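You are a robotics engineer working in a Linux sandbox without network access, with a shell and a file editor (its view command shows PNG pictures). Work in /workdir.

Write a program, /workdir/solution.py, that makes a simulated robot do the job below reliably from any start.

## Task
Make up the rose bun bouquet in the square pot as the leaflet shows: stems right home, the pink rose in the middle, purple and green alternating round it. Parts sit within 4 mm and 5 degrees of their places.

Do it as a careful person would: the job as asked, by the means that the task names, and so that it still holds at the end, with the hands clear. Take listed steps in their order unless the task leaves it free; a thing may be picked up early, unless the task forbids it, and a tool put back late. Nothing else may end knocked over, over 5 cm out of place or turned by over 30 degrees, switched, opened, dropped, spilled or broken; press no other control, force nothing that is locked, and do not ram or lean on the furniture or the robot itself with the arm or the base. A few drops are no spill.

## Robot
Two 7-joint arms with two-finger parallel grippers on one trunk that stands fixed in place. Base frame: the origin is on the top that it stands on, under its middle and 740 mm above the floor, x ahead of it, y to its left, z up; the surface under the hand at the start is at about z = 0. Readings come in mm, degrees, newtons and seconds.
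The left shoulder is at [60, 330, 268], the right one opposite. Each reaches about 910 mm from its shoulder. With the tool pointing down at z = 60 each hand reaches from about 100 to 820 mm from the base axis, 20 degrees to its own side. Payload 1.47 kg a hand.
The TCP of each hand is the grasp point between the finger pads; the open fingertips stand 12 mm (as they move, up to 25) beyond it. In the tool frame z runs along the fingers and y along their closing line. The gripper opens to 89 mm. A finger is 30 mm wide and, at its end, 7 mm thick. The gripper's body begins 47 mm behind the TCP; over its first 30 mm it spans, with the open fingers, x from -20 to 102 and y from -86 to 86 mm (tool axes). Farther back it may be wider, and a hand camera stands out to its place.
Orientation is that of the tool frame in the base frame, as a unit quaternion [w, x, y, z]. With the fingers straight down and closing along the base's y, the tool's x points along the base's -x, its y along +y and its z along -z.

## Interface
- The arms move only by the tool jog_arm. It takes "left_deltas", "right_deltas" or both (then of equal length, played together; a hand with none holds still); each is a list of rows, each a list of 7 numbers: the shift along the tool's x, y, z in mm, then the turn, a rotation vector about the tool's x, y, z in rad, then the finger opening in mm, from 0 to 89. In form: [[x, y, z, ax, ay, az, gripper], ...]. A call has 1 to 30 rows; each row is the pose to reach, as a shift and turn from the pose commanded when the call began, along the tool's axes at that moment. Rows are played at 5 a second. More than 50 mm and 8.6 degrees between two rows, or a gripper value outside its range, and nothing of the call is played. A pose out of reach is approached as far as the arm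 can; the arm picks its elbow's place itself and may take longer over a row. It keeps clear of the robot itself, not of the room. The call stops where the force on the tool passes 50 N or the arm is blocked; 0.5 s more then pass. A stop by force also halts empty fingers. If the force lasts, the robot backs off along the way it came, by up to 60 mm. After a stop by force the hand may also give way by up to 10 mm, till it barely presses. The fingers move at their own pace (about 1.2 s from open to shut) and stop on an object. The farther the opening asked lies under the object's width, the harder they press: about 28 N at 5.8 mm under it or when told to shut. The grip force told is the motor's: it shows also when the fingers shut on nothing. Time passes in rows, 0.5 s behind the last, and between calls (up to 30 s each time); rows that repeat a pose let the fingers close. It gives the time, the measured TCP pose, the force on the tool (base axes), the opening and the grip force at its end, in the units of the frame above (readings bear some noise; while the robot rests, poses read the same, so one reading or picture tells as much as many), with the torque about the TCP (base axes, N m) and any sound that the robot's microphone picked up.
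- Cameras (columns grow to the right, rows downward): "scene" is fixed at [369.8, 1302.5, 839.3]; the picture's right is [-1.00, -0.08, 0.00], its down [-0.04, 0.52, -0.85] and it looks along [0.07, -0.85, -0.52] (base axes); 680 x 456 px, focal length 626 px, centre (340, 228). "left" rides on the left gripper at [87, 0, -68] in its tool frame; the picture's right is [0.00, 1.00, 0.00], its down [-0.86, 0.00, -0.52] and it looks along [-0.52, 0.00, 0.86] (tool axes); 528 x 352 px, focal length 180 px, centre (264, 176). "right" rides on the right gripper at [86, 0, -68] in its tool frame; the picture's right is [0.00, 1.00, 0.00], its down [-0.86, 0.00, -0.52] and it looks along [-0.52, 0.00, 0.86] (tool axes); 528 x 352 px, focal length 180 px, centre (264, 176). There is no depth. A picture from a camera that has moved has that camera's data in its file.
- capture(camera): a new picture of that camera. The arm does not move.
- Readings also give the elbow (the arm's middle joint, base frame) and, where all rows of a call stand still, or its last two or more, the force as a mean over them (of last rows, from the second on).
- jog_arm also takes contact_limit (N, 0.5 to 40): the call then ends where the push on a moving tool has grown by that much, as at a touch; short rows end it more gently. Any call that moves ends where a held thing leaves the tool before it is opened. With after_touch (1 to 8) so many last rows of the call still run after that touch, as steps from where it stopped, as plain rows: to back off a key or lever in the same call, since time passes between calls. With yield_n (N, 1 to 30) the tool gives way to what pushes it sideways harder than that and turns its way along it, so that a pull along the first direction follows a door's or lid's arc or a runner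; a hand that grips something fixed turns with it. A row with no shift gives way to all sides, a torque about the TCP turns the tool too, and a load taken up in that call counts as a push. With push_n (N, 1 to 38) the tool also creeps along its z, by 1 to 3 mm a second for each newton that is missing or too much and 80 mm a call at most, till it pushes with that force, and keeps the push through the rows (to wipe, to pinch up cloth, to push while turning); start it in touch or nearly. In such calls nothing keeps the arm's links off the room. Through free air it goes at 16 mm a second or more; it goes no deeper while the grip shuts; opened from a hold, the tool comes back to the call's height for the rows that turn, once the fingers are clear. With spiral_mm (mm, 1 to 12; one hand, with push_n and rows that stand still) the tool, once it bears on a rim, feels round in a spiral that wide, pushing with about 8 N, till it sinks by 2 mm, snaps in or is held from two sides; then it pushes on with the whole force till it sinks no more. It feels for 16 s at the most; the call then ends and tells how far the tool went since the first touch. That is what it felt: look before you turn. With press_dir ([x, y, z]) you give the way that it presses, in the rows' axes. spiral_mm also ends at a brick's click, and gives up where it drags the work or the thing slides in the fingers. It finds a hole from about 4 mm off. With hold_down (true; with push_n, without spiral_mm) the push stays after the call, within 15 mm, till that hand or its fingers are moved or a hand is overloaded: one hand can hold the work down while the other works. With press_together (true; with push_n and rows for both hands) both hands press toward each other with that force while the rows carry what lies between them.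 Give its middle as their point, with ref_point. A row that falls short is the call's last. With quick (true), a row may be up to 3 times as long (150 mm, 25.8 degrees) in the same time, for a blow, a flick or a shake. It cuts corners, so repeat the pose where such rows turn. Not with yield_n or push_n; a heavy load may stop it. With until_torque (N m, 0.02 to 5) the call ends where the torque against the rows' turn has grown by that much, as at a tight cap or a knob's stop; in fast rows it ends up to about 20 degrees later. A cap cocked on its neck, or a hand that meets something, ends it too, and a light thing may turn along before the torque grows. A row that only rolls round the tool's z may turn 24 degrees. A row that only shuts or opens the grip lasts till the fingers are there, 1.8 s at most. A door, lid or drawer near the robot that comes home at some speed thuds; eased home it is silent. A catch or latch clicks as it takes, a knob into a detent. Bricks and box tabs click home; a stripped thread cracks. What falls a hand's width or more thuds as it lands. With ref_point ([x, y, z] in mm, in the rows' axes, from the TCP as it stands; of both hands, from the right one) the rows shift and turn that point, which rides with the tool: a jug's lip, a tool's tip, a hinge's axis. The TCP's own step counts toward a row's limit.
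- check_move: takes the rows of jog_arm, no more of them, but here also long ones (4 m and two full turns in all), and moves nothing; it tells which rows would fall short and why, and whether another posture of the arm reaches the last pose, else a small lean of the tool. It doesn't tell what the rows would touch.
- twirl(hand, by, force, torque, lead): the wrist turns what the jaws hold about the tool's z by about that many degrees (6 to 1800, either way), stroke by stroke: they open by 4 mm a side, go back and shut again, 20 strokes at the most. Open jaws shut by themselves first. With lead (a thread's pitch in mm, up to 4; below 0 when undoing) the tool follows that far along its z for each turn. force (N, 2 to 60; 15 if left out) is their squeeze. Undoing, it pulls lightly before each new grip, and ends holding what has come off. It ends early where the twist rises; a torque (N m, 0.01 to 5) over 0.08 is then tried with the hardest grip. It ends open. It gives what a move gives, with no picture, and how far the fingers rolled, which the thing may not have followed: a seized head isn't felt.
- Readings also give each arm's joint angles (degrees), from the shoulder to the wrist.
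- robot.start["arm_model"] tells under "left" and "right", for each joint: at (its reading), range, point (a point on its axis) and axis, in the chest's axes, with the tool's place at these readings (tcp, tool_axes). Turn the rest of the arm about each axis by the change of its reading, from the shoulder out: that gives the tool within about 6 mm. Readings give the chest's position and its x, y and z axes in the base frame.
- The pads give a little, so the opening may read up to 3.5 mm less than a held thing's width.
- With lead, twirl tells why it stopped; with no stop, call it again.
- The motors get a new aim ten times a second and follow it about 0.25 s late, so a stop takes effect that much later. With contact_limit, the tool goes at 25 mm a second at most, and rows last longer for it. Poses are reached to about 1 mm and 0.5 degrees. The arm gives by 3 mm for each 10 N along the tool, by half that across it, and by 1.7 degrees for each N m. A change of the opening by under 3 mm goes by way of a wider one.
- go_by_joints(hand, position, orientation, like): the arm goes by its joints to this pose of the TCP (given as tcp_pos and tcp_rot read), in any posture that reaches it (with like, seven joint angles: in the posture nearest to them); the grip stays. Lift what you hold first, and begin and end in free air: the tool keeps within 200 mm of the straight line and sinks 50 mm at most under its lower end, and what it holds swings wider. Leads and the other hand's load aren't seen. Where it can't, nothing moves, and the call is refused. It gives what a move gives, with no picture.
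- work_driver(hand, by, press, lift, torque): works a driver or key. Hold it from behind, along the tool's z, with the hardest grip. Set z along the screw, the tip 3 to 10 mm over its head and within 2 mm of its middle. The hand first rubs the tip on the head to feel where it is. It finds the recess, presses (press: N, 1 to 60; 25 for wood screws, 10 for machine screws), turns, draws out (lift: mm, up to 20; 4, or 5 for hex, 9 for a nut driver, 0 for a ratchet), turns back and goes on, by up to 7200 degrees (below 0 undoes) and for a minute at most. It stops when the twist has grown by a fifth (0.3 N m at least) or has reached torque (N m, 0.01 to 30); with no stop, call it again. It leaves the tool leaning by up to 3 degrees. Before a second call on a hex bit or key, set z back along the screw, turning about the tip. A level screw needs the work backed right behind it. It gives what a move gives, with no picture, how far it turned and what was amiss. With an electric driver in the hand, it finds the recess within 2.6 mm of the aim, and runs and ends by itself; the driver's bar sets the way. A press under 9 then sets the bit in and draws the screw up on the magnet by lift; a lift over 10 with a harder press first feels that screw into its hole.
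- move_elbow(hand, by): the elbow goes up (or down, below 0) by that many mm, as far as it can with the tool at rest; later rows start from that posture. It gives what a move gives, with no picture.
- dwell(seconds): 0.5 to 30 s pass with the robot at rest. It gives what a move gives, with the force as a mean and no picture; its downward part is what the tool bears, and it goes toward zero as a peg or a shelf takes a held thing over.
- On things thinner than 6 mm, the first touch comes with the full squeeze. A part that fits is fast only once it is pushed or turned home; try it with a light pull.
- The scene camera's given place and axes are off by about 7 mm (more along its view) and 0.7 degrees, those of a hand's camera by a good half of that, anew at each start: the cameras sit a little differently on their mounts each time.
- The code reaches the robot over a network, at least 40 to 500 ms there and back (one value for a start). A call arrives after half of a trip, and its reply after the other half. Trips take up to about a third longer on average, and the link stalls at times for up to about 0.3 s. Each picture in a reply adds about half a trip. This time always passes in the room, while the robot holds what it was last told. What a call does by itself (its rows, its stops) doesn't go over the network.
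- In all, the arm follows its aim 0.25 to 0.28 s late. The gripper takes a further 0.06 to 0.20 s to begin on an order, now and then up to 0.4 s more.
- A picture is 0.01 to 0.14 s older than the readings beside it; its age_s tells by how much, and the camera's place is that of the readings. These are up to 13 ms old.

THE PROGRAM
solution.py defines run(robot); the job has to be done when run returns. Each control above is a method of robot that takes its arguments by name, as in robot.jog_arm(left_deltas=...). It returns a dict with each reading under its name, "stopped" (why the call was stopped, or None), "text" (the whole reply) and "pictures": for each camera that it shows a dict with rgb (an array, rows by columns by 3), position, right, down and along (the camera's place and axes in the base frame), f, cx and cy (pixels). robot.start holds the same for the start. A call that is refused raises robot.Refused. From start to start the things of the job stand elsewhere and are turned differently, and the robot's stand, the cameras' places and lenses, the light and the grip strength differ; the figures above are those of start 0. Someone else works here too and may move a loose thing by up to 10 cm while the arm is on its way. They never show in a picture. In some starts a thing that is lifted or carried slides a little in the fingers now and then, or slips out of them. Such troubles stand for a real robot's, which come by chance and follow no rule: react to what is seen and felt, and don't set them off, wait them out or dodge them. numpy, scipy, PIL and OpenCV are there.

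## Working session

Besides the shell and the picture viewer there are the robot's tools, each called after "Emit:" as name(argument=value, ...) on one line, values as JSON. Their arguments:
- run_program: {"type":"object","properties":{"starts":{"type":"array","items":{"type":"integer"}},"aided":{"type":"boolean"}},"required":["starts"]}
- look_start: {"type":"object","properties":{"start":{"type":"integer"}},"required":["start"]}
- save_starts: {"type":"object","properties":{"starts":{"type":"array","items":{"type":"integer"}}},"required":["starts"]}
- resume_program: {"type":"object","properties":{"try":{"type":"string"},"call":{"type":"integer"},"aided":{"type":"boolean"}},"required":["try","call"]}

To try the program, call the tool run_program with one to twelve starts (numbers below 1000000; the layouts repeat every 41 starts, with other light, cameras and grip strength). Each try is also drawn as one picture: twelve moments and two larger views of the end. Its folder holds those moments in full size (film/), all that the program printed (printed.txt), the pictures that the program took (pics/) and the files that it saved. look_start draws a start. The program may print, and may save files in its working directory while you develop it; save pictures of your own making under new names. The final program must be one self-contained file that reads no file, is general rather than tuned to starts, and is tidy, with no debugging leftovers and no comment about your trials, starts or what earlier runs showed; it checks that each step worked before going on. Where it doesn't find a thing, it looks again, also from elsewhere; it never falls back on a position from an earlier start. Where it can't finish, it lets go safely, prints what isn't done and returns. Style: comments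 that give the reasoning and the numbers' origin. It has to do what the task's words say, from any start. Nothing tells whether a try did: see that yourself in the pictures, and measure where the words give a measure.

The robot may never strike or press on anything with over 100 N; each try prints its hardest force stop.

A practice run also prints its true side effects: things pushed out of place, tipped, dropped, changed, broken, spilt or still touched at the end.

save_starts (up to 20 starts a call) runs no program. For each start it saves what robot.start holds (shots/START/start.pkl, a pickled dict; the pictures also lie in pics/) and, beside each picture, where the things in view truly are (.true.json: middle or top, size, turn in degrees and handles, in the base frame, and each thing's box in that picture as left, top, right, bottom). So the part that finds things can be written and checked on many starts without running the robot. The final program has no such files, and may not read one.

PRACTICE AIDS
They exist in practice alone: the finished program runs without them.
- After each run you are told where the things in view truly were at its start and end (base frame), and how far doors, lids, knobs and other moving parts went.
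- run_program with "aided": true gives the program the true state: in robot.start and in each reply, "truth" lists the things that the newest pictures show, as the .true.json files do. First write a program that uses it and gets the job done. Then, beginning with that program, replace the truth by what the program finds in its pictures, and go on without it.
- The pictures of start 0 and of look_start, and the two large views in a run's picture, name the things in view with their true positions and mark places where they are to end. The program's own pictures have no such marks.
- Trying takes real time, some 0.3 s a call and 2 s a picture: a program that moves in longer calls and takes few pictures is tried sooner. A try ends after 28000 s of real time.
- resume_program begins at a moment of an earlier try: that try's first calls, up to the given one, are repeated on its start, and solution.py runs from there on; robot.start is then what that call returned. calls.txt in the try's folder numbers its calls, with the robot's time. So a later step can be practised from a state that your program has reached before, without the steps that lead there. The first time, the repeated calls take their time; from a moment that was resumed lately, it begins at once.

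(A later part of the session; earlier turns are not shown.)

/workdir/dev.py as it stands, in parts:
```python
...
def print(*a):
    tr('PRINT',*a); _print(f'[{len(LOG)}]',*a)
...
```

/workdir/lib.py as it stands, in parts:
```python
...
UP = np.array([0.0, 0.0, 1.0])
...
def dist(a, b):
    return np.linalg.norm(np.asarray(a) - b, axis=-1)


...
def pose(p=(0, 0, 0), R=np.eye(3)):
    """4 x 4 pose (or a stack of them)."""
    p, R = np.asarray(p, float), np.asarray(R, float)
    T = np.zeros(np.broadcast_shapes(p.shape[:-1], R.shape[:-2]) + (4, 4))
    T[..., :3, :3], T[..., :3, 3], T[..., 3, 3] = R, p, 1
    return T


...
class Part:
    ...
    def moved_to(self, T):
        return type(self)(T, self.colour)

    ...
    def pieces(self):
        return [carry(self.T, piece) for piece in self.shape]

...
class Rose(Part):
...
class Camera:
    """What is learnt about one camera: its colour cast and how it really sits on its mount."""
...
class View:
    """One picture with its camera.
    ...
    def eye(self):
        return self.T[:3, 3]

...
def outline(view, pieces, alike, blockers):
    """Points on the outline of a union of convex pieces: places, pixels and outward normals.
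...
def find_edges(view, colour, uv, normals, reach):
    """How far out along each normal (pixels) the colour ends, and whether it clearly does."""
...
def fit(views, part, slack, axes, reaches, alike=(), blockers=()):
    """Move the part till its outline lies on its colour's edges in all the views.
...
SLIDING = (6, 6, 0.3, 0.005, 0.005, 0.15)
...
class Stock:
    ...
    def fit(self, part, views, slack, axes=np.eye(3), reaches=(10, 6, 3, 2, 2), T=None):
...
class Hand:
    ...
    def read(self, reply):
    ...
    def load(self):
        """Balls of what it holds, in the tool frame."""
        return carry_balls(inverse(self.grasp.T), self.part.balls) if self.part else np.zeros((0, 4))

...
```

```bash
cd /workdir; cat src/k_plan.py src/m_job.py; cat dev.py
```

```text
# ------------------------------------------------------------------ planning a transfer

APPROACH, LIFT, RETREAT = 70.0, 90.0, 60.0

# A straight way in and out again: the tool's pose at contact, the fingers' opening when they are
# off the part, the posture in which the way in begins, and the shift that leads out.
Stroke = namedtuple("Stroke", "cost hand grasp T opening q way_out")
NO_STROKE = Stroke(np.inf, *[None] * 6)


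def cheapest(strokes):
    return min(strokes, key=lambda stroke: stroke.cost, default=NO_STROKE)


def best_stroke(hand, grasp, T, opening, legs, solids):
    """The best of the tool poses T, each with its straight legs (shift, balls, balls at its far end)."""
    gap = np.where(hand.arm.in_reach(T), FAR, 0)
    for shift, balls, far_balls in legs:
        for share in (0, 0.12, 0.3, 0.5, 0.75, 1):
            live = gap > 2
            at = carry_balls(shifted(T, share * shift)[live], far_balls if share > 0.7 else balls)
            # The far end is where free moves begin, and those are less exact.
            gap[live] = np.minimum(gap[live], clearance(at, solids, 15) - 5 * share ** 2)
    index, q = hand.arm.postures(T[gap > 2])
    if not len(q):
        return NO_STROKE
    index = np.flatnonzero(gap > 2)[index]
    ends, worst = [], 0
    for shift, balls, _ in legs:
        at = q
        for share in (0, 0.5, 1):
            at, reached = hand.arm.track(shifted(T, share * shift)[index], at)
            link_gap = hand.link_clearance(at, balls, solids)
            cost = hand.cost(at) + 30 / np.maximum(link_gap, 1)
            worst = np.maximum(worst, np.where(reached & (link_gap > 8), cost, np.inf))
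        ends.append(at)
    # Gaps beyond 8 mm are well over what the pictures and the arm can be off by.
    cost = worst + 12 / np.minimum(gap[index], 8)
    k = cost.argmin()
    if cost[k] == np.inf:
        return NO_STROKE
    return Stroke(cost[k], hand, grasp, T[index[k]], opening, ends[0][k],
                  np.broadcast_to(legs[1][0], (len(T), 3))[index[k]])


def plan_pick(hand, part, grasp, solids):
    """Come in along the fingers, shut them, and lift: straight up, or from under something, back as well."""
    T = part.T @ part.symmetry @ grasp.T
    back = -T[:, :3, 2]
    held = hand_balls(grasp.width)
    loaded = np.vstack([held, carry_balls(inverse(grasp.T), part.balls)])
    if part.tilt < 35 * DEG:  # it may stand in a hole or a cup
        ways = [(18, part.T[:3, 2], 0), (9, part.T[:3, 2], 1.5)] + [(9, back, 2)] * isinstance(part, Rose)
    else:
        ways = [(18, UP, 0), (9, UP, 1.5), (9, back, 2)]
    for play, way_out, cost in ways:
        wide = hand_balls(grasp.width + play)
        stroke = best_stroke(hand, grasp, T, grasp.width + play,
                             [(APPROACH * back, wide, wide), (LIFT * way_out, held, loaded)], solids)
        if stroke.hand:
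            return stroke._replace(cost=stroke.cost + cost + grasp.cost)
    return NO_STROKE


def plan_put(hand, part, grasp, goal, way_in, solids):
    """Bring the part to the goal from way_in beside it, open a little, and draw back along the fingers."""
    T = goal @ part.symmetry @ grasp.T
    held, wide = hand_balls(grasp.width), hand_balls(grasp.width + 9)
    loaded = np.vstack([held, carry_balls(inverse(grasp.T), part.balls)])
    legs = [(way_in, held, loaded), (-RETREAT * T[:, :3, 2], wide, wide)]
    return best_stroke(hand, grasp, T, grasp.width + 9, legs, solids)


# A place in the bouquet: the part that takes the new one up, and the new one's pose in its frame.
Place = namedtuple("Place", "base offset")
# What to do with a part: pick it so, then fit it to the place or (rest not None) lay it down so.
Plan = namedtuple("Plan", "cost part pick place rest")
NO_PLAN = Plan(np.inf, *[None] * 4)


def plan_fit(hand, part, grasp, place, solids):
    goal = place.base.T @ place.offset @ pose(part.spare * UP)
    return plan_put(hand, part, grasp, goal, part.entry * goal[:3, 2], solids)


def resting_poses(room, part):
    """Poses in which the part could be laid down in the open, without end."""
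    spots = room.stock.free_spots(part, 40 if isinstance(part, Rose) else 85)
    spots = spots[np.abs(dist(spots[:, None], room.feet).min(1) - 420) < 220]
    while len(spots):
        spot = spots[int(len(spots) * room.rng.uniform() ** 3)]
        yield pose(spot, turn(UP * room.rng.uniform(0, 2 * np.pi))) @ part.rest


def plan_relay(room, part, picks, fits, solids):
    """Lay the part down so that it can be picked again for one of the fits (strokes), by either hand."""
    plans = []
    for rest in islice(resting_poses(room, part), 150):
        second = min((fit.cost + plan_pick(fit.hand, part.moved_to(rest), fit.grasp, solids(fit.hand, part)).cost
                      for fit in fits), default=0)
        for pick in picks * bool(second < np.inf):
            put = plan_put(pick.hand, part, pick.grasp, rest, LIFT * UP, solids(pick.hand, part))
            if put.cost < np.inf:
                plans.append(Plan(pick.cost + put.cost + second, part, pick, None, rest))
                break
        if len(plans) >= 6:
            break
    return min(plans, key=lambda plan: plan.cost, default=NO_PLAN)


def plan_transfer(room, parts, places, hands, solids):
    """The next thing to do toward getting one of the parts into one of the places.

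    The hardest place goes first, while there is a choice of parts for it.
    """
    fits = [[plan_fit(hand, parts[0], grasp, place, solids(hand, *parts)) for hand in room.hands
             for grasp in parts[0].grasps if grasp.exact] for place in places]
    place, fits = max(zip(places, fits), key=lambda pair: np.nan_to_num(cheapest(pair[1]).cost, posinf=0))
    fits = sorted((fit for fit in fits if fit.cost < np.inf), key=lambda fit: fit.cost + fit.grasp.cost)
    direct = [Plan(pick.cost + fit.cost, part, pick, place, None)
              for part in parts if not isinstance(part, Rose) or room.stock.stands_flat(part)
              for fit in fits if fit.hand in hands
              for pick in [plan_pick(fit.hand, part, fit.grasp, solids(fit.hand, part))] if pick.hand]
    best = min(direct, key=lambda plan: plan.cost, default=NO_PLAN)
    # A transfer without any difficulty costs about 5.
    if best.cost < 12 or not fits:
        return best
    picks = {part: sorted((plan_pick(hand, part, grasp, solids(hand, part)) for hand in hands
                           for grasp in part.grasps), key=lambda pick: pick.cost) for part in parts}
    for part in sorted(parts, key=lambda part: picks[part][0].cost):
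        relay = plan_relay(room, part, [pick for pick in picks[part][:5] if pick.cost < np.inf],
                           fits[:3], solids) if picks[part][0].cost < np.inf else NO_PLAN
        if relay.cost < best.cost + 3:
            return relay._replace(place=place)
    return best


# ------------------------------------------------------------------ the job

# The task allows 4 mm; the pictures measure to about 1 mm.
TOLERANCE = 3.0
MOST_SETBACKS, MOST_TRANSFERS = 25, 60


class Job:
    def __init__(self, robot):
        self.room = Room(robot)

    @property
    def stock(self):
        return self.room.stock

    def next_step(self):
        """The leaflet's first step that is not done: the name of the part wanted, and its places."""
        stock = self.stock
        if not stock.begun:
            return "holder", [Place(pot, IN_POT) for pot in stock.named("pot")]
        stems = [stock.taken(seat) for seat in STEM_SEATS]
        if not all(stems):
            return "stem", [Place(stock.holder, seat) for seat, stem in zip(STEM_SEATS, stems) if not stem]
        roses = [stock.taken(seat @ IN_CUP) for seat in STEM_SEATS]
        for colour in ("green", "purple"):
            # Colours alternate: the next cup must not have this one, nor the opposite cup the other.
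            places = [Place(stems[k], IN_CUP) for k in range(4) if not roses[k] and all(
                (rose.colour == colour) == ((k - i) % 2 == 0) for i, rose in enumerate(roses) if rose)]
            if places:
                return colour + " rose", places
        return None if stock.taken(ON_TOP) else ("pink rose", [Place(stock.holder, ON_TOP)])

    def transfer(self, name, places):
        """Fit one such part, or lay one out so that it can be fitted next."""
        room = self.room
        parts = [part for part in self.stock.named(name) if part.seat is None]
        if not parts or not places:
            raise Trouble(f"the {name if places else 'pot'} is not to be found")
        # One that sits badly in its place is put right before anything else.
        for part, place in product(parts, places):
            if dist(part.centre, carry(place.base.T @ place.offset, part.middle * UP)) < 35:
                parts, places = [part], [place]
                break
        # For the first choice the other arm counts as out of the way, but for its shoulder.
        plan = plan_transfer(room, parts, places, room.hands,
                             lambda hand, *but: room.solids(*but) + hand.other.shoulder())
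        if not plan.part:
            raise Trouble(f"there is no way to get a {name} into its place")
        hand, part, base = plan.pick.hand, plan.part, plan.place.base
        room.make_way(hand.other, [part.centre, base.centre] + ([] if plan.rest is None else [plan.rest[:3, 3]]))
        hand.grip(OPEN)
        if isinstance(base, Pot):
            room.study(hand, base)
        room.study(hand, part)
        plan = plan_transfer(room, [part], [plan.place], [hand], lambda h, *but: (
            h.obstacles(*but) if h is hand else room.solids(*but) + hand.shoulder()))
        if not plan.part:
            raise Hitch(f"seen from close by, the {hand.name} hand cannot take the {name}")
        self.pick(part, plan.pick)
        if plan.rest is None:
            self.fit(hand, plan.place)
        else:
            self.lay_down(hand, plan.rest)

    def pick(self, part, stroke):
        hand = stroke.hand
        hand.grip(stroke.opening)
        hand.go(stroke.q)
        entry = hand.T
        try:
            # Someone may move it up to the last moment, so it is looked at before and after the way in.
            if self.room.has_moved(part, hand.look()):
                raise Hitch(f"the {part.name} has shifted")
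            hand.reach(stroke.T, 5, contact_limit=8)
            if self.room.has_moved(part, hand.look()):
                raise Hitch(f"the {part.name} has shifted")
            hand.grip(stroke.grasp.width - part.squeeze)
            if not hand.grips(stroke.grasp):
                raise Trouble(f"the fingers shut to {hand.width:.0f} mm, which is not the {part.name}")
        except Trouble:
            hand.shunned.append(stroke.q)
            hand.grip(stroke.opening)
            hand.line(entry)
            raise
        # The fingers have centred it between them.
        T = inverse(part.T) @ hand.T
        off = carry(inverse(T), stroke.grasp.T[2, 3] * UP)[1]
        hand.part, hand.grasp = part, stroke.grasp._replace(T=T @ pose([0, off, 0]))
        hand.reach(shifted(hand.T, stroke.way_out), 12)
        self.watch_load(hand)

    def watch_load(self, hand, least=0.0):
        """Take a picture, and see in it how the part lies in the fingers now. Returns the view.

        A shift by less than least (mm) is put down to the picture, and so is one within a rose's petals.
        """
        part, view = hand.part, hand.look()
        T = view.tool @ inverse(hand.grasp.T)
        # Nothing of the robot comes between the camera and what the fingers hold.
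        result = self.stock.fit(part, [View(view.picture, view.camera)], IN_FINGERS, view.tool[:3, :3], T=T)
        if not hand.grips(hand.grasp) or result.share < GOOD_SHARE:
            raise Trouble(f"the {part.name} has slipped")
        if dist(part.moved_to(result.T).centre, part.moved_to(T).centre) > max(least, 4 * part.roughness):
            hand.grasp = hand.grasp._replace(T=inverse(result.T) @ view.tool)
            part.T = result.T
        return view

    def stroke_to(self, hand, place):
        stroke = plan_fit(hand, hand.part, hand.grasp, place, hand.obstacles())
        if not stroke.hand:
            raise Hitch(f"as it is held, the {hand.part.name} cannot be fitted")
        return stroke

    def fit(self, hand, place):
        """Put the held part into its place, right home."""
        room, stock, part = self.room, self.stock, hand.part
        root = stock.holder if stock.begun else place.base
        # Stop high over the place first, to see that the pot still stands there.
        q = self.stroke_to(hand, place).q
        heights = np.array([120, 80, 40])
        q, reached = hand.arm.track(shifted(hand.arm.forward(q), np.outer(heights, UP)), np.tile(q, (3, 1)))
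        hand.go_to_best(q[reached], -heights[reached])
        in_doubt = room.has_moved(root, self.watch_load(hand)) is not False
        for _ in range(3):
            if in_doubt:
                room.study(hand, root)
            if self.insert(hand, place, root):
                break
            in_doubt = True
        else:
            raise Trouble(f"the {part.name} does not go into its place")
        self.let_go(hand)
        part.checked = False
        if isinstance(part, Holder):
            part.T = root.T @ place.offset
            stock.seat(part, np.eye(4))
            stock.seat(root, inverse(IN_POT))
        else:
            stock.seat(part, place.base.seat @ place.offset)

    def insert(self, hand, place, root):
        """One go at the place. Tells whether the part is home; if not, it has been drawn back."""
        part, stroke = hand.part, self.stroke_to(hand, place)
        hand.go(stroke.q)
        # The part's turn about its own axis stays as planned while the rest is corrected.
        seat = stroke.T @ inverse(stroke.grasp.T) @ pose(-part.spare * UP)
        # How far the part is from the camera is known least well, so a miss is most likely this way.
        across = unit(np.cross(stroke.T[:3, 1], seat[:3, 2]))

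        def over(height, aside=0.0):
            return shifted(seat @ pose(height * UP) @ hand.grasp.T, aside * across)

        def short():
            if not hand.grips(hand.grasp):
                raise Trouble(f"the {part.name} has slipped")
            return carry(inverse(seat), part.T[:3, 3])[2]

        home = False
        try:
            if hand.line(over(part.depth + 12), 5, contact_limit=6):
                return False
            if self.room.has_moved(root, self.watch_load(hand, 2.5)):
                return False
            for aside in (0, 3, -3):
                hand.reach(over(part.depth + 6, aside))
                if not hand.line(over(-8, aside), 3, contact_limit=4):
                    return False
                if short() < max(part.depth - 8, part.spare + 1):
                    break
                hand.reach(over(part.depth + 6, aside))
            else:
                return False
            if isinstance(part, Stem) or short() > part.spare + 2:
                hand.press(-seat[:3, 2], part.push)
            home = -6 < short() < part.spare + 5
            return home
        finally:
            if not home:
                hand.line(over(part.entry), 12)

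    def let_go(self, hand):
        opening, hand.part = hand.width + 9, None
        hand.grip(opening)
        hand.line(hand.T @ pose(-RETREAT * UP), 12)

    def lay_down(self, hand, rest=None):
        """Lay the held part down in that pose, or else wherever there is room."""
        part = hand.part
        for rest in [rest] * (rest is not None) + list(islice(resting_poses(self.room, part), 200)):
            stroke = plan_put(hand, part, hand.grasp, rest, LIFT * UP, hand.obstacles())
            if stroke.hand:
                break
        else:
            raise Trouble(f"there is no room to lay the {part.name} down")
        hand.go(stroke.q)
        with suppress(Trouble):
            self.watch_load(hand)
        goal = stroke.T @ inverse(stroke.grasp.T) @ hand.grasp.T
        hand.line(shifted(goal, -6 * UP), 4, contact_limit=4)
        if not hand.grips(hand.grasp):
            raise Trouble(f"the {part.name} has slipped")
        self.let_go(hand)
        part.T = stroke.T @ inverse(stroke.grasp.T)

    def inspect(self):
        """See from close by that each fitted part sits in its place; one that does not counts as loose."""
        room, stock = self.room, self.stock
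        # A stem that bears a rose is judged by the rose, and the pot by the holder.
        fitted = [part for part in stock.parts if part.seat is not None and not isinstance(part, Pot)
                  and not (isinstance(part, Stem) and stock.taken(part.seat @ IN_CUP))]

        def misplaced(part, result):
            # A rose that is down in its cup is held to its place by the wall, with 2.5 mm of play,
            # and its petals make it seem up to 2.5 mm further off.
            off = carry(inverse(part.T), part.moved_to(result.T).centre) - part.middle * UP
            return (result.share < GOOD_SHARE or abs(off[2]) > TOLERANCE + part.roughness
                    or np.hypot(*off[:2]) > TOLERANCE + 3 * part.roughness)

        for _ in range(len(fitted)):
            part = next((part for part in fitted if not part.checked), None)
            if not part:
                return
            hand = min(room.hands, key=lambda hand: dist(hand.T[:3, 3], part.centre))
            room.make_way(hand.other, [part.centre])
            views = room.close_views(hand, part)
            room.measure(stock.holder, views)
            result = stock.fit(part, views, ANY_WAY)
            if result.share < GOOD_SHARE:
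                raise Trouble(f"the {part.name} is not in its place")
            if misplaced(part, result):
                stock.unseat(part, result.T)
                raise Hitch(f"the {part.name} does not sit right")
            part.checked = True
            # Whatever else looks disturbed in these pictures gets a look of its own.
            for other in fitted:
                if other is not part:
                    result = stock.fit(other, views, ANY_WAY)
                    other.checked &= not (result.seen > 100 and misplaced(other, result))

    def free_hands(self):
        """Lay down what is still held; what has slipped out has to be found again."""
        for hand in self.room.hands:
            if hand.part:
                hand.grip(hand.opening)
                if hand.grips(hand.grasp):
                    self.lay_down(hand)
                else:
                    self.stock.parts.remove(hand.part)
                    hand.part = None
                    raise Trouble(f"the {hand.name} hand has lost its load")

    def work(self):
        """Do the leaflet's steps till all are done, or the setbacks are too many."""
        stale, setbacks = True, 0
        for _ in range(MOST_TRANSFERS):
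            try:
                self.free_hands()
                if stale:
                    self.room.survey()
                    stale = False
                self.inspect()
                step = self.next_step()
                if not step:
                    return True
                self.transfer(*step)
            except Trouble as trouble:
                print(f"Setback: {trouble}.")
                stale, setbacks = stale or not isinstance(trouble, Hitch), setbacks + 1
                if setbacks == MOST_SETBACKS:
                    break
        return False

    def leave(self):
        """Let go of everything and take the hands up."""
        for hand in self.room.hands:
            with suppress(Trouble):
                if hand.part and hand.grips(hand.grasp):
                    with suppress(Trouble):
                        self.lay_down(hand)
                if hand.part:
                    # There is no better place than right under the hand.
                    hand.line(shifted(hand.T, -hand.T[2, 3] * UP), contact_limit=4)
                    self.let_go(hand)
                self.room.rise(hand)

    def open_points(self):
        """The parts that have not been seen to sit in their places."""
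        parts = self.stock.parts if self.stock else []
        left = {name: count - sum(part.name == name and part.seat is not None for part in parts)
                for name, count in KIT.items() if name != "pot"}
        return [f"{count} x {name}" for name, count in left.items() if count] or ["the last inspection"]


def run(robot):
    job = Job(robot)
    done = job.work()
    job.leave()
    print("The bouquet is made up." if done else "Not done: " + ", ".join(job.open_points()) + ".")

import pickle,time,traceback
np.set_printoptions(suppress=True,precision=1,linewidth=200)
TR=[]; LOG=[]; TRUTH=[[]]
def tr(*a): TR.append(f'[{len([1 for k,r in LOG if not isinstance(r,str)])}] '+' '.join(map(str,a)))
class Rec:
    def __init__(s,r): s.r=r; s.start=r.start; s.Refused=r.Refused; s.n=0
    def __getattr__(s,k):
        f=getattr(s.r,k)
        def g(**kw):
            try: r=f(**kw)
            except s.Refused as e:
                LOG.append((k,str(e))); tr('REFUSED',k,e,{a:np.round(b,1).tolist() if a!='hand' else b for a,b in kw.items() if 'delt' not in a}); raise
            q=dict(r)
            if r.get('pictures'): q['pictures']={c:{a:b for a,b in p.items() if a!='rgb'} for c,p in r['pictures'].items()}
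            LOG.append((k,q))
            if r.get('truth'): TRUTH[0]=r['truth']
            if k=='capture': tr('  pic',s.n,kw['camera']); s.n+=1
            else:
                h=kw.get('hand') or ('left' if 'left_deltas' in kw else 'right')
                extra=[l[:230].replace('the force on the tool changed by as much as was asked; the commanded pose now lies on the row\'s line, as far along as the tool got','touch') for l in r['text'].split('\n') if l and not l.startswith(('time','left_','right_','chest','left joints','right joints'))]
                if extra or 'contact_limit' in kw or 'push_n' in kw: tr('  ',k,h,r[h+'_tcp_pos'],'F',r[h+'_ft_force'],'w',r[h+'_width'],r[h+'_finger_force'],extra or '')
            return r
        return g
def truth_err(name,T,part):
    best=''
    ts=[t for t in TRUTH[0] if {'pot':'gift','holder':'holder','stem':'cupped'}.get(name,name.split()[0]+' steamed') in t['name']]
    if ts:
        c=carry(T,UP*{'pot':43.5,'holder':81.7,'stem':57.5}.get(name,20.8)); t=min(ts,key=lambda t:dist(t['centre'],c))
        best=f"err {c-t['centre']} tilt {np.degrees(angle_between(T[:3,2],UP)):.1f}/{t['tilt']}"
    return best
_fit=Stock.fit
def fit_(self,part,views,slack,*a,**k):
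    r=_fit(self,part,views,slack,*a,**k)
    if len(views)<5:
        d=inverse(k.get('T',part.T))@r.T
        tr('    fit',part.name,len(views),'H' if slack is IN_FINGERS else 'S' if slack is SLIDING else 'A',f'{r.share:.2f}/{r.seen}','moved',part.moved_to(r.T).centre-part.moved_to(k.get('T',part.T)).centre,f'{np.degrees(np.linalg.norm(turn_of(d[:3,:3]))):.1f}',truth_err(part.name,r.T,part))
    return r
Stock.fit=fit_
def wrap(cls,name,before=None,after=None):
    f=getattr(cls,name) if isinstance(cls,type) else cls[name]
    def g(*a,**k):
        if before: tr(name,before(*a,**k))
        t=time.process_time(); r=f(*a,**k)
        if after: tr(name,'->',after(r,*a,**k),f'{time.process_time()-t:.1f}s')
        return r
    setattr(cls,name,g) if isinstance(cls,type) else cls.__setitem__(name,g)
def lean(g): return f'{np.degrees(np.arctan2(-g.T[2,0],-g.T[2,2])):.0f}/{g.width:.0f}'
wrap(globals(),'plan_transfer',after=lambda p,*a:f"{p.part.name} {p.part.centre} cost {p.cost:.1f} {p.pick.hand.name} {lean(p.pick.grasp)} open {p.pick.opening} "+('direct' if p.rest is None else f'relay {p.rest[:3,3]}') if p.part else 'NONE')
wrap(Room,'survey',after=lambda r,s:f"{len(s.views)} views, walls {len(s.walls)}, missing {s.stock.missing()} "+' '.join(f"{p.name[:3]}{'*' if p.seat is not None else ''}{p.centre.round()}" for p in s.stock.parts))
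for n in ('pick','fit','lay_down','insert','inspect','leave'): wrap(Job,n,before=lambda *a:'')
_print=print
def print(*a):
    tr('PRINT',*a); _print(f'[{len(LOG)}]',*a)
_run=run
def run(robot):
    t=time.process_time()
    try: _run(Rec(robot))
    except BaseException:
        tr(traceback.format_exc()); _print(traceback.format_exc()[-600:])
    open('trace.txt','w').write('\n'.join(TR)); pickle.dump((robot.start,LOG),open('log.pkl','wb'))
    _print('cpu',round(time.process_time()-t))
```

```bash
cd /workdir; cat pics.py hfit3.py rp.py inhand.py x6.py; grep -v '  pic' runs/014_start14/trace.txt | cut -c1-220 | sed -n 1,90p
```

```text
import sys,glob,cv2,os,numpy as np
# pics.py run i,j,k cols scale
P=[f for f in sorted(glob.glob(f'runs/{sys.argv[1]}/pics/*.png'),key=lambda f:int(os.path.basename(f).split('_')[0])) if not os.path.basename(f).startswith('000')]
I=[j for a in sys.argv[2].split(',') for j in (range(int(a.split('-')[0]),int(a.split('-')[1])+1) if '-' in a else [int(a)])]
s=float(sys.argv[4]); c=int(sys.argv[3]); ims=[]
for i in I:
    im=cv2.resize(cv2.imread(P[i]),(int(528*s),int(352*s)),interpolation=cv2.INTER_CUBIC); cv2.putText(im,str(i),(3,20),0,.7,(0,255,255),2); ims.append(im)
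while len(ims)%c: ims.append(ims[0]*0)
cv2.imwrite('v/a.png',np.vstack([np.hstack(ims[i:i+c]) for i in range(0,len(ims),c)]))
import sys,pickle
exec(open('lib.py').read()); np.set_printoptions(suppress=True,precision=1)
ims=[]
for d in pickle.load(open(f'v/h_{sys.argv[1]}.pkl','rb')):
    if str(d['i']) not in sys.argv[2].split(','): continue
    cam=Camera.__new__(Camera); cam.mount,cam.cast,cam.offset=d['mount'],d['cast'],d['offset']
    cls={'stem':Stem,'holder':Holder}.get(d['name'],Rose)
    v=View(d['pic'],cam); Rt=v.tool[:3,:3]
    r=fit([v],cls(d['T0'],d['colour']),(8,.7,8,.05,.3,.05),Rt,(10,6,3,2,2))
    p,uv,n=outline(v,cls(r.T,d['colour']).pieces(),[],[]); gap,clear=find_edges(v,d['colour'],uv,n,3)
    S=4; x0,y0=204,95; im=cv2.resize((255*(v.rgb[y0:y0+175,x0:x0+124,::-1]/255)**.6).astype(np.uint8),None,fx=S,fy=S,interpolation=cv2.INTER_CUBIC)
    for a,g,c,nn in zip(uv,gap,clear,n):
        cv2.circle(im,tuple(((a-[x0,y0]+.5)*S).astype(int)),1,(0,0,255),-1)
        if c: cv2.circle(im,tuple(((a+g*nn-[x0,y0]+.5)*S).astype(int)),1,(255,255,0),-1)
    ims.append(im)
cv2.imwrite('v/a.png',np.hstack(ims))
import sys,importlib.util
from replay import replayer
def rp(run,until,path=None):
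    """replay up to call number `until`; returns (module, job)"""
    sp=importlib.util.spec_from_file_location('sol',path or f'runs/{run}/solution.py'); m=importlib.util.module_from_spec(sp); sp.loader.exec_module(m)
    R=replayer(run); R.until=until; job=m.Job(R)
    try: job.work()
    except R.Stop: pass
    except Exception as e: print('EXC',repr(e))
    return m,job
import pickle,numpy as np,sys
from scipy.spatial.transform import Rotation as R
np.set_printoptions(suppress=True,precision=1)
s,L=pickle.load(open(f'/workdir/runs/{sys.argv[1]}/log.pkl','rb'))
L=[(k,r) for k,r in L if not isinstance(r,str)]
h=sys.argv[2]
for a in sys.argv[3:]:
  a,b=map(int,a.split('-'))
  for i in range(a-1,b):
    k,r=L[i]
    if k!='capture': last=r
    elif 'last' not in globals(): continue
    w,x,y,z=last[h+'_tcp_rot']; M=R.from_quat([x,y,z,w]).as_matrix(); p=np.array(last[h+'_tcp_pos'])
    t=[(t['name'][:6],(t['centre']-p)@M,t['tilt'],t['yaw']) for t in r.get('truth') or [] if ('rose' in t['name'] or 'cupped' in t['name']) and np.linalg.norm(t['centre']-p)<75]
    if k=='capture': print(i+1,k,t)
    else: print(i+1,k[:5],r['time'],r[h+'_tcp_pos'],r[h+'_ft_force'],r[h+'_width'],r[h+'_finger_force'],r['stopped'] and r['stopped'][:50] or '',t)
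  print()

def _run(robot):
    job=Job(robot); room=job.room; room.survey(); st=job.stock; rng=np.random.default_rng(1); out=[]
    for rose in [p for p in st.parts if isinstance(p,Rose)]:
      for rep in range(2):
        try:
            s=cheapest([plan_pick(h,rose,g,room.solids(rose)+h.other.shoulder()) for h in room.hands for g in rose.grasps[:3]])
            if not s.hand: break
            h=s.hand; room.make_way(h.other,[rose.centre]); room.study(h,rose); job.pick(rose,plan_pick(h,rose,s.grasp,h.obstacles(rose)))
            spots=st.free_spots(Stem(np.eye(4)),90); spots=spots[(dist(spots,h.arm.foot)<560)&(dist(spots,h.arm.foot)>260)&on_table(st.corners,spots,200)]
            spot=spots[rng.integers(max(len(spots)//3,1))]; n=60
            T=pose(spot+UP*rng.uniform(130,230),frame(-UP+rng.normal(0,.35,3)*[1,1,0]+np.zeros((n,3)),heading(rng.uniform(0,7,n))))
            i,q=h.arm.postures(T,1); room.make_way(h.other,[spot]); k=h.go_to_best(q,h.cost(q))
            if k is None: job.lay_down(h); break
            h.part=None; h.jog([shifted(h.T,heading(rep*2.)*12*j) for j in (1,2,3,4)],70); robot.dwell(seconds=4); h.grip(OPEN); ts=[]
            for cam in (h.name,'scene'):
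                ts+=[t for t in robot.capture(camera=cam)['truth'] if rose.colour+' steamed' in t['name'] and all(dist(t['centre'],o.centre)>15 for o in st.parts if o is not rose)]
            if not ts: print('lost'); st.parts.remove(rose); break
            t=ts[0]; print(rose.name,'spot',spot,t['centre'],t['tilt'],t['yaw'],t['foot_top_z'])
            rose.T=pose(np.array(t['centre'])-20.8*UP)
            if t['tilt']<5: continue
            V=[]
            for j in range(4): V.append(room.view_of(h,rose,V))
            out.append((rose.colour,t,[dict(pic=v.picture,mount=v.camera.mount,cast=v.camera.cast,offset=v.camera.offset,width=v.width,body=v.body) for v in V]))
            break
        except Trouble as e:
            print('T',e)
            with suppress(Trouble): job.free_hands()
            break
    pickle.dump(out,open('drops.pkl','wb'))
[47] survey -> 18 views, walls 2, missing [] hol[468. 359.  95.] pot[400. 181.  50.] ste[530. 118. 107.] ste[651. 237. 107.] ste[626. 187.  59.] ste[794. 262.  24.] gre[166. -68.  26.] gre[ 209. -150.   27.] pur[333. -60
[53]     fit green rose 2 A 0.97/166 moved [ 0.2 -0.2  1.2] 0.3 err [ 1.  -0.6  0.4] tilt 0.1/0
[53]     fit green rose 2 S 0.75/121 moved [ 0.2 -0.3  0. ] 0.0 err [-0.9 -0.2 -0.4] tilt 0.2/0
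[53]     fit pink rose 2 S 0.84/185 moved [0.5 0.4 0.1] 0.0 err [ 1.2 -1.6 -1.5] tilt 0.1/0
[53] pick 
[57]     fit green rose 1 S 0.00/68 moved [0. 0. 0.] 0.0 err [-26.   12.4  -0.2] tilt 0.0/0
[59] PRINT T the green rose has shifted
[65]     fit green rose 2 A 0.92/143 moved [-0.3  0.  -0.1] 0.1 err [-1.4  0.  -0.6] tilt 0.2/0
[65]     fit green rose 2 S 0.05/160 moved [ 2.5 -2.2  0. ] 0.0 err [-23.5  10.2  -0.2] tilt 0.0/0
[65]     fit pink rose 2 S 0.84/153 moved [0.1 0.3 0. ] 0.0 err [ 1.2 -1.3 -0.2] tilt 0.0/0
[65] pick 
[68]     fit green rose 1 S 0.93/67 moved [1.9 0.7 0. ] 0.0 err [ 0.5  0.7 -0.2] tilt 0.0/0
[69]    jog_arm left [209.5, -150.4, 44.6] F [-0.3, 0.6, -0.2] w 64.7 0.0 
[70]     fit green rose 1 S 0.70/106 moved [4.4 1.5 0.1] 0.0 err [ 3.1  1.6 -0.1] tilt 0.0/0
[72] PRINT T the green rose has shifted
[78]     fit purple rose 2 A 0.95/161 moved [ 0.2 -0.1  1.6] 0.3 err [-0.9 -0.7  0.5] tilt 0.4/0
[78]     fit purple rose 2 S 0.82/147 moved [ 0.1 -0.2  0. ] 0.0 err [ 0.5 -2.  -0.6] tilt 0.1/0
[78]     fit pink rose 2 S 0.75/157 moved [ 0.4 -0.7  0. ] 0.0 err [ 1.7 -2.  -0.2] tilt 0.0/0
[78] pick 
[81]     fit purple rose 1 S 0.94/67 moved [0.3 1.6 0. ] 0.0 err [-0.6  0.8 -0.2] tilt 0.0/0
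[82]    jog_arm left [333.5, -59.2, 44.2] F [0.2, 0.3, 0.8] w 64.7 0.1 
[83]     fit purple rose 1 S 0.77/106 moved [1.4 4.7 0.1] 0.0 err [ 0.5  3.9 -0.1] tilt 0.0/0
[85] PRINT T the purple rose has shifted
[90]     fit purple rose 2 A 0.96/153 moved [ 0.1  0.2 -0.6] 0.2 err [ 0.6 -1.8 -0.8] tilt 0.2/0
[90]     fit purple rose 2 S 0.80/189 moved [ 0.7 -0.5 -0. ] 0.0 err [-0.2 -1.2 -0.2] tilt 0.0/0
[90]     fit pink rose 2 S 0.96/47 moved [-0.2  1.5 -0. ] 0.0 err [ 1.4 -0.5 -0.2] tilt 0.0/0
[90] pick 
[93]     fit purple rose 1 S 0.93/67 moved [-1.8  0.5  0. ] 0.0 err [-1.2 -1.3 -0.2] tilt 0.0/0
[94]    jog_arm left [297.0, 2.0, 44.6] F [-0.1, -0.7, -0.3] w 64.7 0.0 
[95]     fit purple rose 1 S 0.75/106 moved [-5.1  0.7  0. ] 0.0 err [-4.5 -1.1 -0.2] tilt 0.0/0
[97] PRINT T the purple rose has shifted
[103]     fit pink rose 2 A 0.85/177 moved [ 0.3 -0.4  1.1] 0.0 err [ 1.9 -2.4  0.9] tilt 0.0/0
[103]     fit green rose 2 S 0.18/107 moved [ 3.5 -9.5 -0. ] 0.0 err [-22.5   2.9  -0.2] tilt 0.0/0
[103]     fit green rose 2 S 0.90/195 moved [ 0.8 -0.1  0. ] 0.0 err [-0.5 -0.1 -0.2] tilt 0.0/0
[103]     fit purple rose 2 S 0.79/175 moved [0.5 0.2 0.1] 0.1 err [ 0.3 -1.  -0.1] tilt 0.0/0
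[103]     fit purple rose 2 S 0.67/203 moved [ 0.7  0.6 -0. ] 0.0 err [ 1.2 -1.1 -0.2] tilt 0.0/0
[103] pick 
[107]     fit pink rose 1 S 0.88/67 moved [-0.9  1.   0. ] 0.0 err [ 1.  -1.4 -0.2] tilt 0.0/0
[108]    jog_arm left [254.9, -74.9, 45.1] F [-0.1, 0.3, -1.3] w 64.7 0.1 
[109]     fit pink rose 1 S 0.69/107 moved [0.  0.7 0. ] 0.1 err [ 2.  -1.7 -0.2] tilt 0.0/0
[112]     fit pink rose 1 H 0.70/107 moved [-0.1  0.8  0.3] 0.4 err [ 1.6 -1.3  0.2] tilt 0.3/0
[115]    jog_arm left [607.0, 542.8, 226.1] F [-0.2, -0.4, 0.7] w 70.3 0.0 ['heard: thud']
[119] PRINT pink rose spot [559. 542.   0.] [227.0, 474.0, 23.0] 74 10.0 [-12.0, 58.0]
```

```bash
cd /workdir; cut -c1-240 runs/014_start1/trace.txt | sed -n 1,200p | grep -v 'fit \(stem\|holder\|pot\)'
```

```text
[6]   pic 0 left
[8]   pic 1 left
[10]   pic 2 left
[12]   pic 3 left
[14]   pic 4 right
[16]   pic 5 right
[18]   pic 6 right
[20]   pic 7 right
[22]   pic 8 left
[25]   pic 9 left
[28]   pic 10 right
[32]   pic 11 right
[34]   pic 12 right
[37]   pic 13 left
[39]   pic 14 right
[41]   pic 15 right
[43]   pic 16 right
[45]   pic 17 right
[45] survey -> 18 views, walls 2, missing [] hol[555. 373.  95.] pot[414. 241.  50.] ste[863. 243.  25.] ste[617. 196. 108.] ste[559. 141. 107.] ste[743.  41.  25.] gre[238. -90.  27.] gre[ 313. -145.   26.] pur[180. 178.  20.] pur[434.  -8
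[49]   pic 18 left
[51]   pic 19 left
[51]     fit green rose 2 A 0.97/145 moved [-0.5 -0.1 -0. ] 0.2 err [ 0.   0.  -0.7] tilt 0.3/0
[51]     fit green rose 2 S 0.58/277 moved [-0.2 -1.  -0.1] 0.0 err [-1.3 -0.7 -0.9] tilt 0.1/0
[51]     fit pink rose 2 S 0.90/138 moved [0.  0.5 0. ] 0.0 err [ 1.3  0.  -1. ] tilt 0.2/0
[51] pick 
[54]   pic 20 left
[54]     fit green rose 1 S 0.90/67 moved [-0.   0.4  0. ] 0.0 err [ 0.   0.5 -0.2] tilt 0.0/0
[55]    jog_arm left [238.3, -89.6, 45.0] F [-0.6, 0.2, -0.1] w 64.9 0.1 
[56]   pic 21 left
[56]     fit green rose 1 S 0.88/104 moved [ 0.1 -0.1  0.1] 0.0 err [ 0.1 -0.1 -0.1] tilt 0.0/0
[59]   pic 22 left
[59]     fit green rose 1 H 0.94/106 moved [ 1.2 -0.8  1.5] 0.2 err [ 1.3 -1.2  1.8] tilt 0.3/0
[60] lay_down 
[63]   pic 23 left
[63]     fit green rose 1 H 0.93/106 moved [0.1 1.3 1.5] 0.2 err [-0.1  1.2  1.5] tilt 0.4/0
[64]    jog_arm left [489.3, 594.1, 37.3] F [-0.1, 0.7, 0.0] w 47.8 14.8 ['stopped in row 24 (left hand): touch']
[71]   pic 24 left
[73]   pic 25 left
[73]     fit green rose 2 A 0.89/159 moved [-0.4 -0.1  0.3] 0.2 err [-1.5  0.2 -0.5] tilt 0.2/0
[73]     fit pink rose 2 S 0.98/129 moved [ 0.1 -0.4 -0. ] 0.0 err [ 1.4 -0.3 -0.2] tilt 0.0/0
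[73] pick 
[76]   pic 26 left
[76]     fit green rose 1 S 1.00/67 moved [-0.2 -0.1  0. ] 0.0 err [-1.7  0.  -0.2] tilt 0.0/0
[77]    jog_arm left [312.0, -143.5, 44.6] F [0.2, 0.5, -0.1] w 64.9 0.0 
[78]   pic 27 left
[78]     fit green rose 1 S 0.75/105 moved [-0.  -0.8  0. ] 0.0 err [-1.6 -0.6 -0.2] tilt 0.0/0
[81]   pic 28 left
[81]     fit green rose 1 H 0.81/111 moved [-1.2 -2.8  5.1] 0.8 err [-1.5 -2.6  6.1] tilt 0.8/0
[82] lay_down 
[84]   pic 29 left
[84]     fit green rose 1 H 0.84/111 moved [-0.3 -0.   0.1] 0.5 err [-1.7 -3.2  5.8] tilt 0.5/1
[85]    jog_arm left [288.6, -124.8, 45.4] F [0.9, -0.3, 0.9] w 48.1 15.5 ['stopped in row 24 (left hand): touch']
[96]   pic 30 right
[98]   pic 31 right
[98]     fit purple rose 2 A 0.79/169 moved [1.  0.5 0.3] 0.5 err [2.4 0.9 0.8] tilt 0.5/0
[98] pick 
[101]   pic 32 right
[101]     fit purple rose 1 S 0.96/67 moved [-0.7 -0.   0. ] 0.0 err [ 1.8  0.9 -0.2] tilt 0.0/0
[102]    jog_arm right [182.6, 179.1, 35.5] F [0.8, -0.1, 0.8] w 64.6 0.1 
[103]   pic 33 right
[103]     fit purple rose 1 S 0.76/108 moved [-1.3  0.4 -0. ] 0.1 err [ 1.2  1.4 -0.2] tilt 0.0/0
[105] PRINT T the right hand fell short (out of reach)
[106] lay_down 
[108]   pic 34 right
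[110]   pic 35 right
[110]     fit purple rose 2 A 0.86/154 moved [-1.3  0.4  1.4] 0.4 err [-0.7  1.7  0.9] tilt 0.5/0
[110]     fit pink rose 2 S 0.84/157 moved [-0.1  0.   0. ] 0.0 err [ 1.2  0.1 -0.2] tilt 0.0/0
[110] pick 
[114]   pic 36 right
[114]     fit purple rose 1 S 0.98/50 moved [ 1.1 -0.   0. ] 0.0 err [ 0.5  1.7 -0.2] tilt 0.0/0
[115]    jog_arm right [431.3, -7.6, 44.1] F [0.2, 0.0, -0.4] w 64.8 0.0 
[116]   pic 37 right
[116]     fit purple rose 1 S 0.00/7 moved [0. 0. 0.] 0.0 err [-0.7  1.7 -0.2] tilt 0.0/0
[118]    jog_arm right [431.8, -8.4, 134.7] F [0.7, 0.3, 0.3] w 41.8 0.1 ['stopped in row 8 (right hand): the held thing left the tool; the commanded pose is now the measured one']
[118] PRINT T the right hand fell short (stopped in row 8 (right hand): the held thing left the tool; the commanded pose is now the measured one)
[121]   pic 38 right
[123]   pic 39 right
[123]     fit pink rose 2 A 0.97/144 moved [-0.7 -0.6 -0.1] 0.1 err [ 0.5 -0.5 -0.3] tilt 0.1/0
[123]     fit green rose 2 S 0.96/116 moved [-1.4  3.5  0. ] 0.0 err [-1.4  0.5 -0.2] tilt 0.0/0
[123]     fit purple rose 2 S 0.89/166 moved [-11.7  -6.2  -0.1] 0.0 err [0.4 1.6 0.7] tilt 0.2/0
[123] pick 
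[126]   pic 40 right
[126]     fit pink rose 1 S 1.00/67 moved [-0.1 -0.2 -0. ] 0.0 err [ 0.4 -0.7 -0.2] tilt 0.0/0
[127]    jog_arm right [319.0, -56.4, 44.7] F [-0.4, -0.3, 0.3] w 65.1 0.0 
[128]   pic 41 right
[128]     fit pink rose 1 S 0.81/106 moved [ 0.2  0.2 -0. ] 0.1 err [ 0.7 -0.4 -0.2] tilt 0.0/0
[131]   pic 42 right
[131]     fit pink rose 1 H 0.88/105 moved [ 0.7 -0.7 -1. ] 0.5 err [ 1.2 -1.2 -1.1] tilt 0.4/0
[136]   pic 43 right
[137]   pic 44 scene
[137] PRINT pink rose spot [163. 171.   0.] [196.0, 208.0, 21.0] 0 -176.0 [0.0, 41.0]
[139]   pic 45 right
[141]   pic 46 right
[141]     fit pink rose 2 A 0.82/155 moved [-0.3 -1.2  0.6] 0.2 err [-0.3 -1.2  0.6] tilt 0.2/0
[141] pick 
[144]   pic 47 right
[144]     fit pink rose 1 S 1.00/67 moved [-0.9 -0.1  0. ] 0.0 err [-1.2 -1.3 -0.2] tilt 0.0/0
[145]    jog_arm right [196.8, 207.4, 36.8] F [-0.2, 0.1, -0.1] w 64.5 0.1 
[146]   pic 48 right
[146]     fit pink rose 1 S 0.73/106 moved [0.4 0.4 0. ] 0.0 err [ 0.1 -0.8 -0.2] tilt 0.0/0
[149]   pic 49 right
[149]     fit pink rose 1 H 0.86/111 moved [ 3.2 -0.4  4.3] 0.6 err [ 2.6 -1.1  4.6] tilt 0.7/0
[154]   pic 50 right
[155]   pic 51 scene
[155] PRINT pink rose spot [188.  71.   0.] [173.0, 313.0, 23.0] 74 53.0 [-11.0, 57.0]
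[157]   pic 52 right
[160]   pic 53 right
[162]   pic 54 right
[166]   pic 55 right
```

```bash
cd /workdir; python3 - <<'E'
import cv2,glob,os,numpy as np
def P(run): return [f for f in sorted(glob.glob(f'runs/{run}/pics/*.png'),key=lambda f:int(os.path.basename(f).split('_')[0])) if not os.path.basename(f).startswith('000')]
a=P('014_start1'); ims=[]
for i in (21,22,27,28,33,37,48,49):
    im=cv2.imread(a[i])[110:270,184:344]; im=cv2.resize(im,None,fx=3,fy=3,interpolation=cv2.INTER_CUBIC); cv2.putText(im,str(i),(3,20),0,.7,(0,255,255),2); ims.append(im)
cv2.imwrite('v/a.png',np.vstack([np.hstack(ims[:4]),np.hstack(ims[4:])]))
E
grep -n 'pic\|fit.* 1 S' runs/014_start14/trace.txt | sed -n 18,60p | cut -c1-120
```

```text
18:[47]   pic 17 right
20:[51]   pic 18 left
21:[53]   pic 19 left
25:[53] pick 
26:[57]   pic 20 left
27:[57]     fit green rose 1 S 0.00/68 moved [0. 0. 0.] 0.0 err [-26.   12.4  -0.2] tilt 0.0/0
29:[62]   pic 21 left
30:[65]   pic 22 left
34:[65] pick 
35:[68]   pic 23 left
36:[68]     fit green rose 1 S 0.93/67 moved [1.9 0.7 0. ] 0.0 err [ 0.5  0.7 -0.2] tilt 0.0/0
38:[70]   pic 24 left
39:[70]     fit green rose 1 S 0.70/106 moved [4.4 1.5 0.1] 0.0 err [ 3.1  1.6 -0.1] tilt 0.0/0
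41:[76]   pic 25 left
42:[78]   pic 26 left
46:[78] pick 
47:[81]   pic 27 left
48:[81]     fit purple rose 1 S 0.94/67 moved [0.3 1.6 0. ] 0.0 err [-0.6  0.8 -0.2] tilt 0.0/0
50:[83]   pic 28 left
51:[83]     fit purple rose 1 S 0.77/106 moved [1.4 4.7 0.1] 0.0 err [ 0.5  3.9 -0.1] tilt 0.0/0
53:[88]   pic 29 left
54:[90]   pic 30 left
58:[90] pick 
59:[93]   pic 31 left
60:[93]     fit purple rose 1 S 0.93/67 moved [-1.8  0.5  0. ] 0.0 err [-1.2 -1.3 -0.2] tilt 0.0/0
62:[95]   pic 32 left
63:[95]     fit purple rose 1 S 0.75/106 moved [-5.1  0.7  0. ] 0.0 err [-4.5 -1.1 -0.2] tilt 0.0/0
65:[100]   pic 33 left
66:[103]   pic 34 left
72:[103] pick 
73:[107]   pic 35 left
74:[107]     fit pink rose 1 S 0.88/67 moved [-0.9  1.   0. ] 0.0 err [ 1.  -1.4 -0.2] tilt 0.0/0
76:[109]   pic 36 left
77:[109]     fit pink rose 1 S 0.69/107 moved [0.  0.7 0. ] 0.1 err [ 2.  -1.7 -0.2] tilt 0.0/0
78:[112]   pic 37 left
81:[118]   pic 38 left
82:[119]   pic 39 scene
84:[122]   pic 40 left
85:[124]   pic 41 left
86:[126]   pic 42 left
87:[128]   pic 43 left
```

View /workdir/v/a.png

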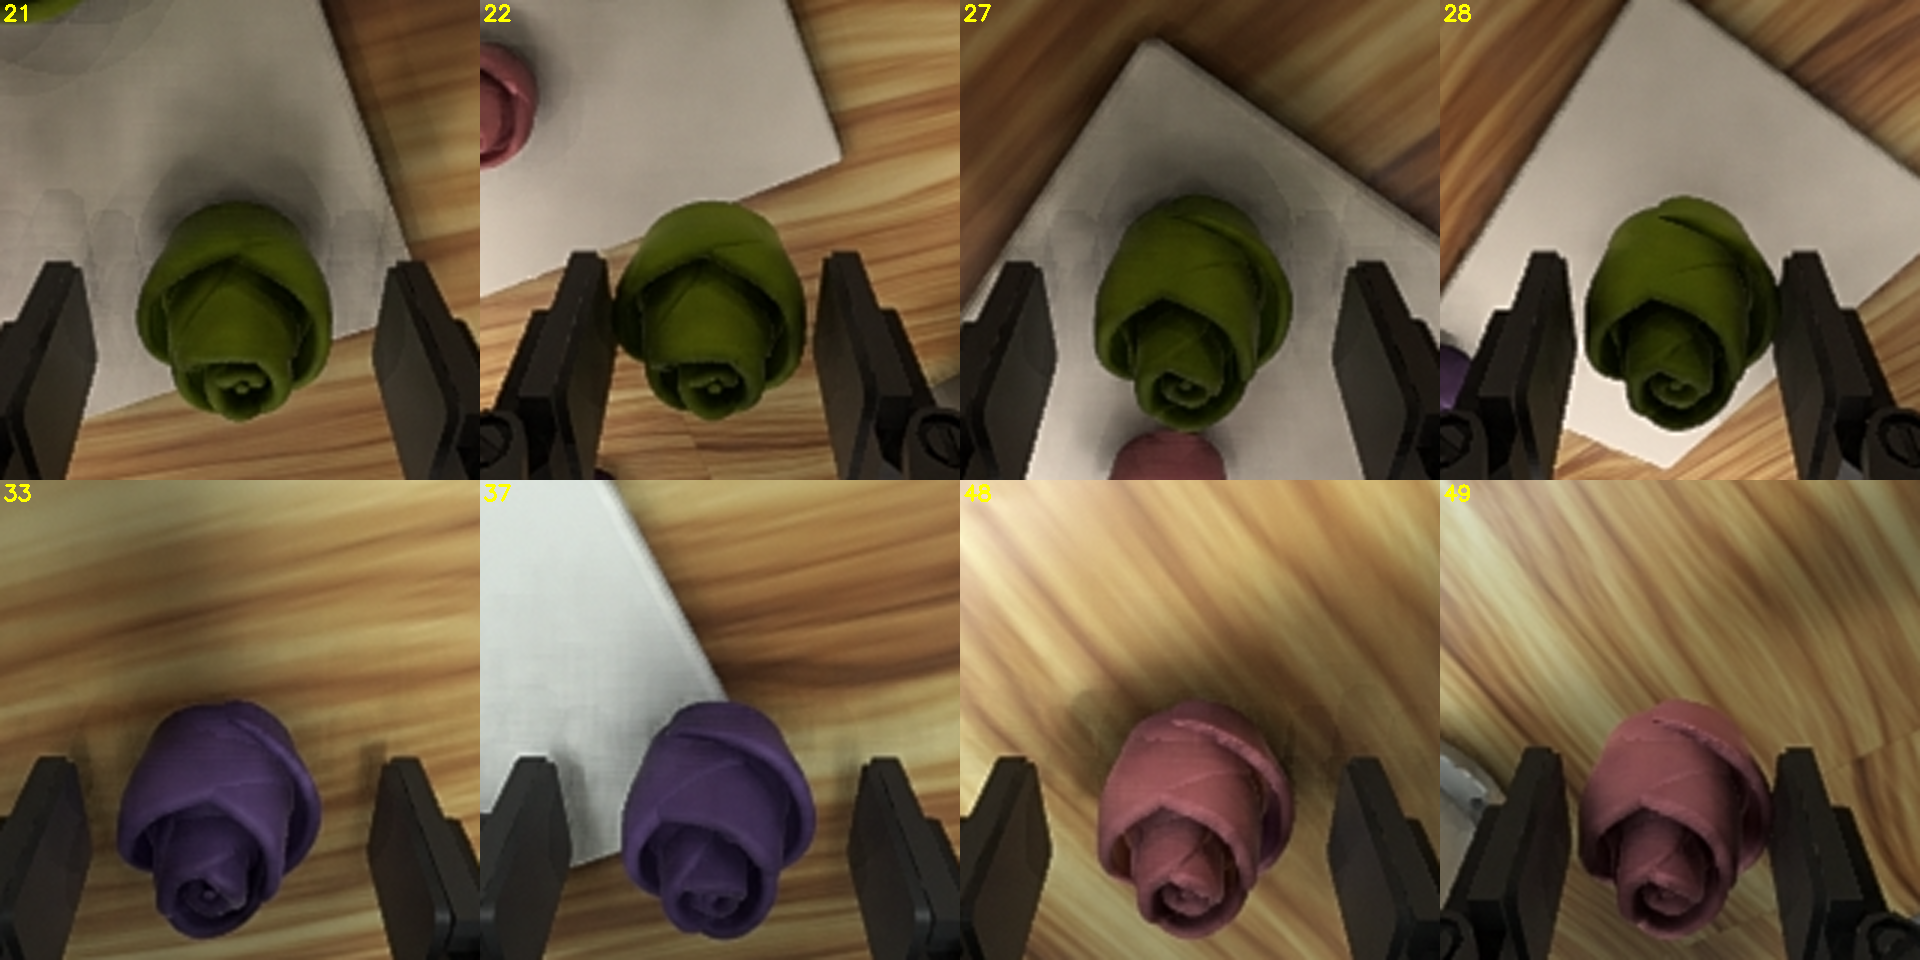

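```bash
cd /workdir; cat > /tmp/d.py <<'E'
import sys,pickle,glob,os,json
os.chdir('/workdir'); exec(open('lib.py').read()); np.set_printoptions(suppress=True,precision=1)
def P(run): return [f for f in sorted(glob.glob(f'runs/{run}/pics/*.png'),key=lambda f:int(os.path.basename(f).split('_')[0])) if not os.path.basename(f).startswith('000')]
run='014_start14'
s,L=pickle.load(open(f'runs/{run}/log.pkl','rb')); caps=[r for k,r in L if k=='capture']
d=pickle.load(open(f'runs/{run}/drops.pkl','rb'))[0][2][0]
cam=Camera.__new__(Camera); cam.mount,cam.cast,cam.offset=d['mount'],d['cast'],d['offset']
ims=[]
for i,col in ((24,'green'),(28,'purple'),(32,'purple'),(36,'pink')):
    pic=dict(caps[i]['pictures']['left']); pic['rgb']=cv2.imread(P(run)[i])[...,::-1].copy()
    v=View(pic,cam,64.7); t=min([t for t in caps[i]['truth'] if 'rose' in t['name']],key=lambda t:dist(t['centre'],v.tool[:3,3]))
    print(t)
    part=Rose(pose(np.array(t['centre'])-UP*21),col)
    r=fit([v],part,SLIDING,np.eye(3),(10,6,3,2,2))
    S=4; x0,y0=204,125; im=cv2.resize((255*(v.rgb[y0:y0+145,x0:x0+120,::-1]/255)**.7).astype(np.uint8),None,fx=S,fy=S,interpolation=cv2.INTER_CUBIC)
    for T,c0 in ((part.T,(0,0,255)),(r.T,(0,255,0))):
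      p,uv,n=outline(v,part.moved_to(T).pieces(),[],[]); gap,clear=find_edges(v,col,uv,n,6)
      for a,g,c,nn in zip(uv,gap,clear,n):
        cv2.circle(im,tuple(((a-[x0,y0]+.5)*S).astype(int)),1,c0,-1)
        if c and c0[2]: cv2.circle(im,tuple(((a+g*nn-[x0,y0]+.5)*S).astype(int)),1,(255,255,0),-1)
    ims.append(im)
cv2.imwrite('v/a.png',np.hstack(ims))
E
python3 /tmp/d.py
```

```text
{'name': 'green steamed rose', 'centre': [210.0, -150.0, 29.0], 'size': [49.0, 49.0, 41.0], 'yaw': 58.0, 'tilt': 0, 'foot_top_z': [8.0, 49.0]}
{'name': 'purple steamed rose', 'centre': [334.0, -59.0, 29.0], 'size': [49.0, 49.0, 41.0], 'yaw': 112.0, 'tilt': 0, 'foot_top_z': [8.0, 49.0]}
{'name': 'purple steamed rose', 'centre': [297.0, 4.0, 29.0], 'size': [49.0, 49.0, 41.0], 'yaw': -152.0, 'tilt': 0, 'foot_top_z': [8.0, 49.0]}
{'name': 'pink steamed rose', 'centre': [253.0, -73.0, 29.0], 'size': [49.0, 49.0, 41.0], 'yaw': -152.0, 'tilt': 0, 'foot_top_z': [8.0, 49.0]}
```

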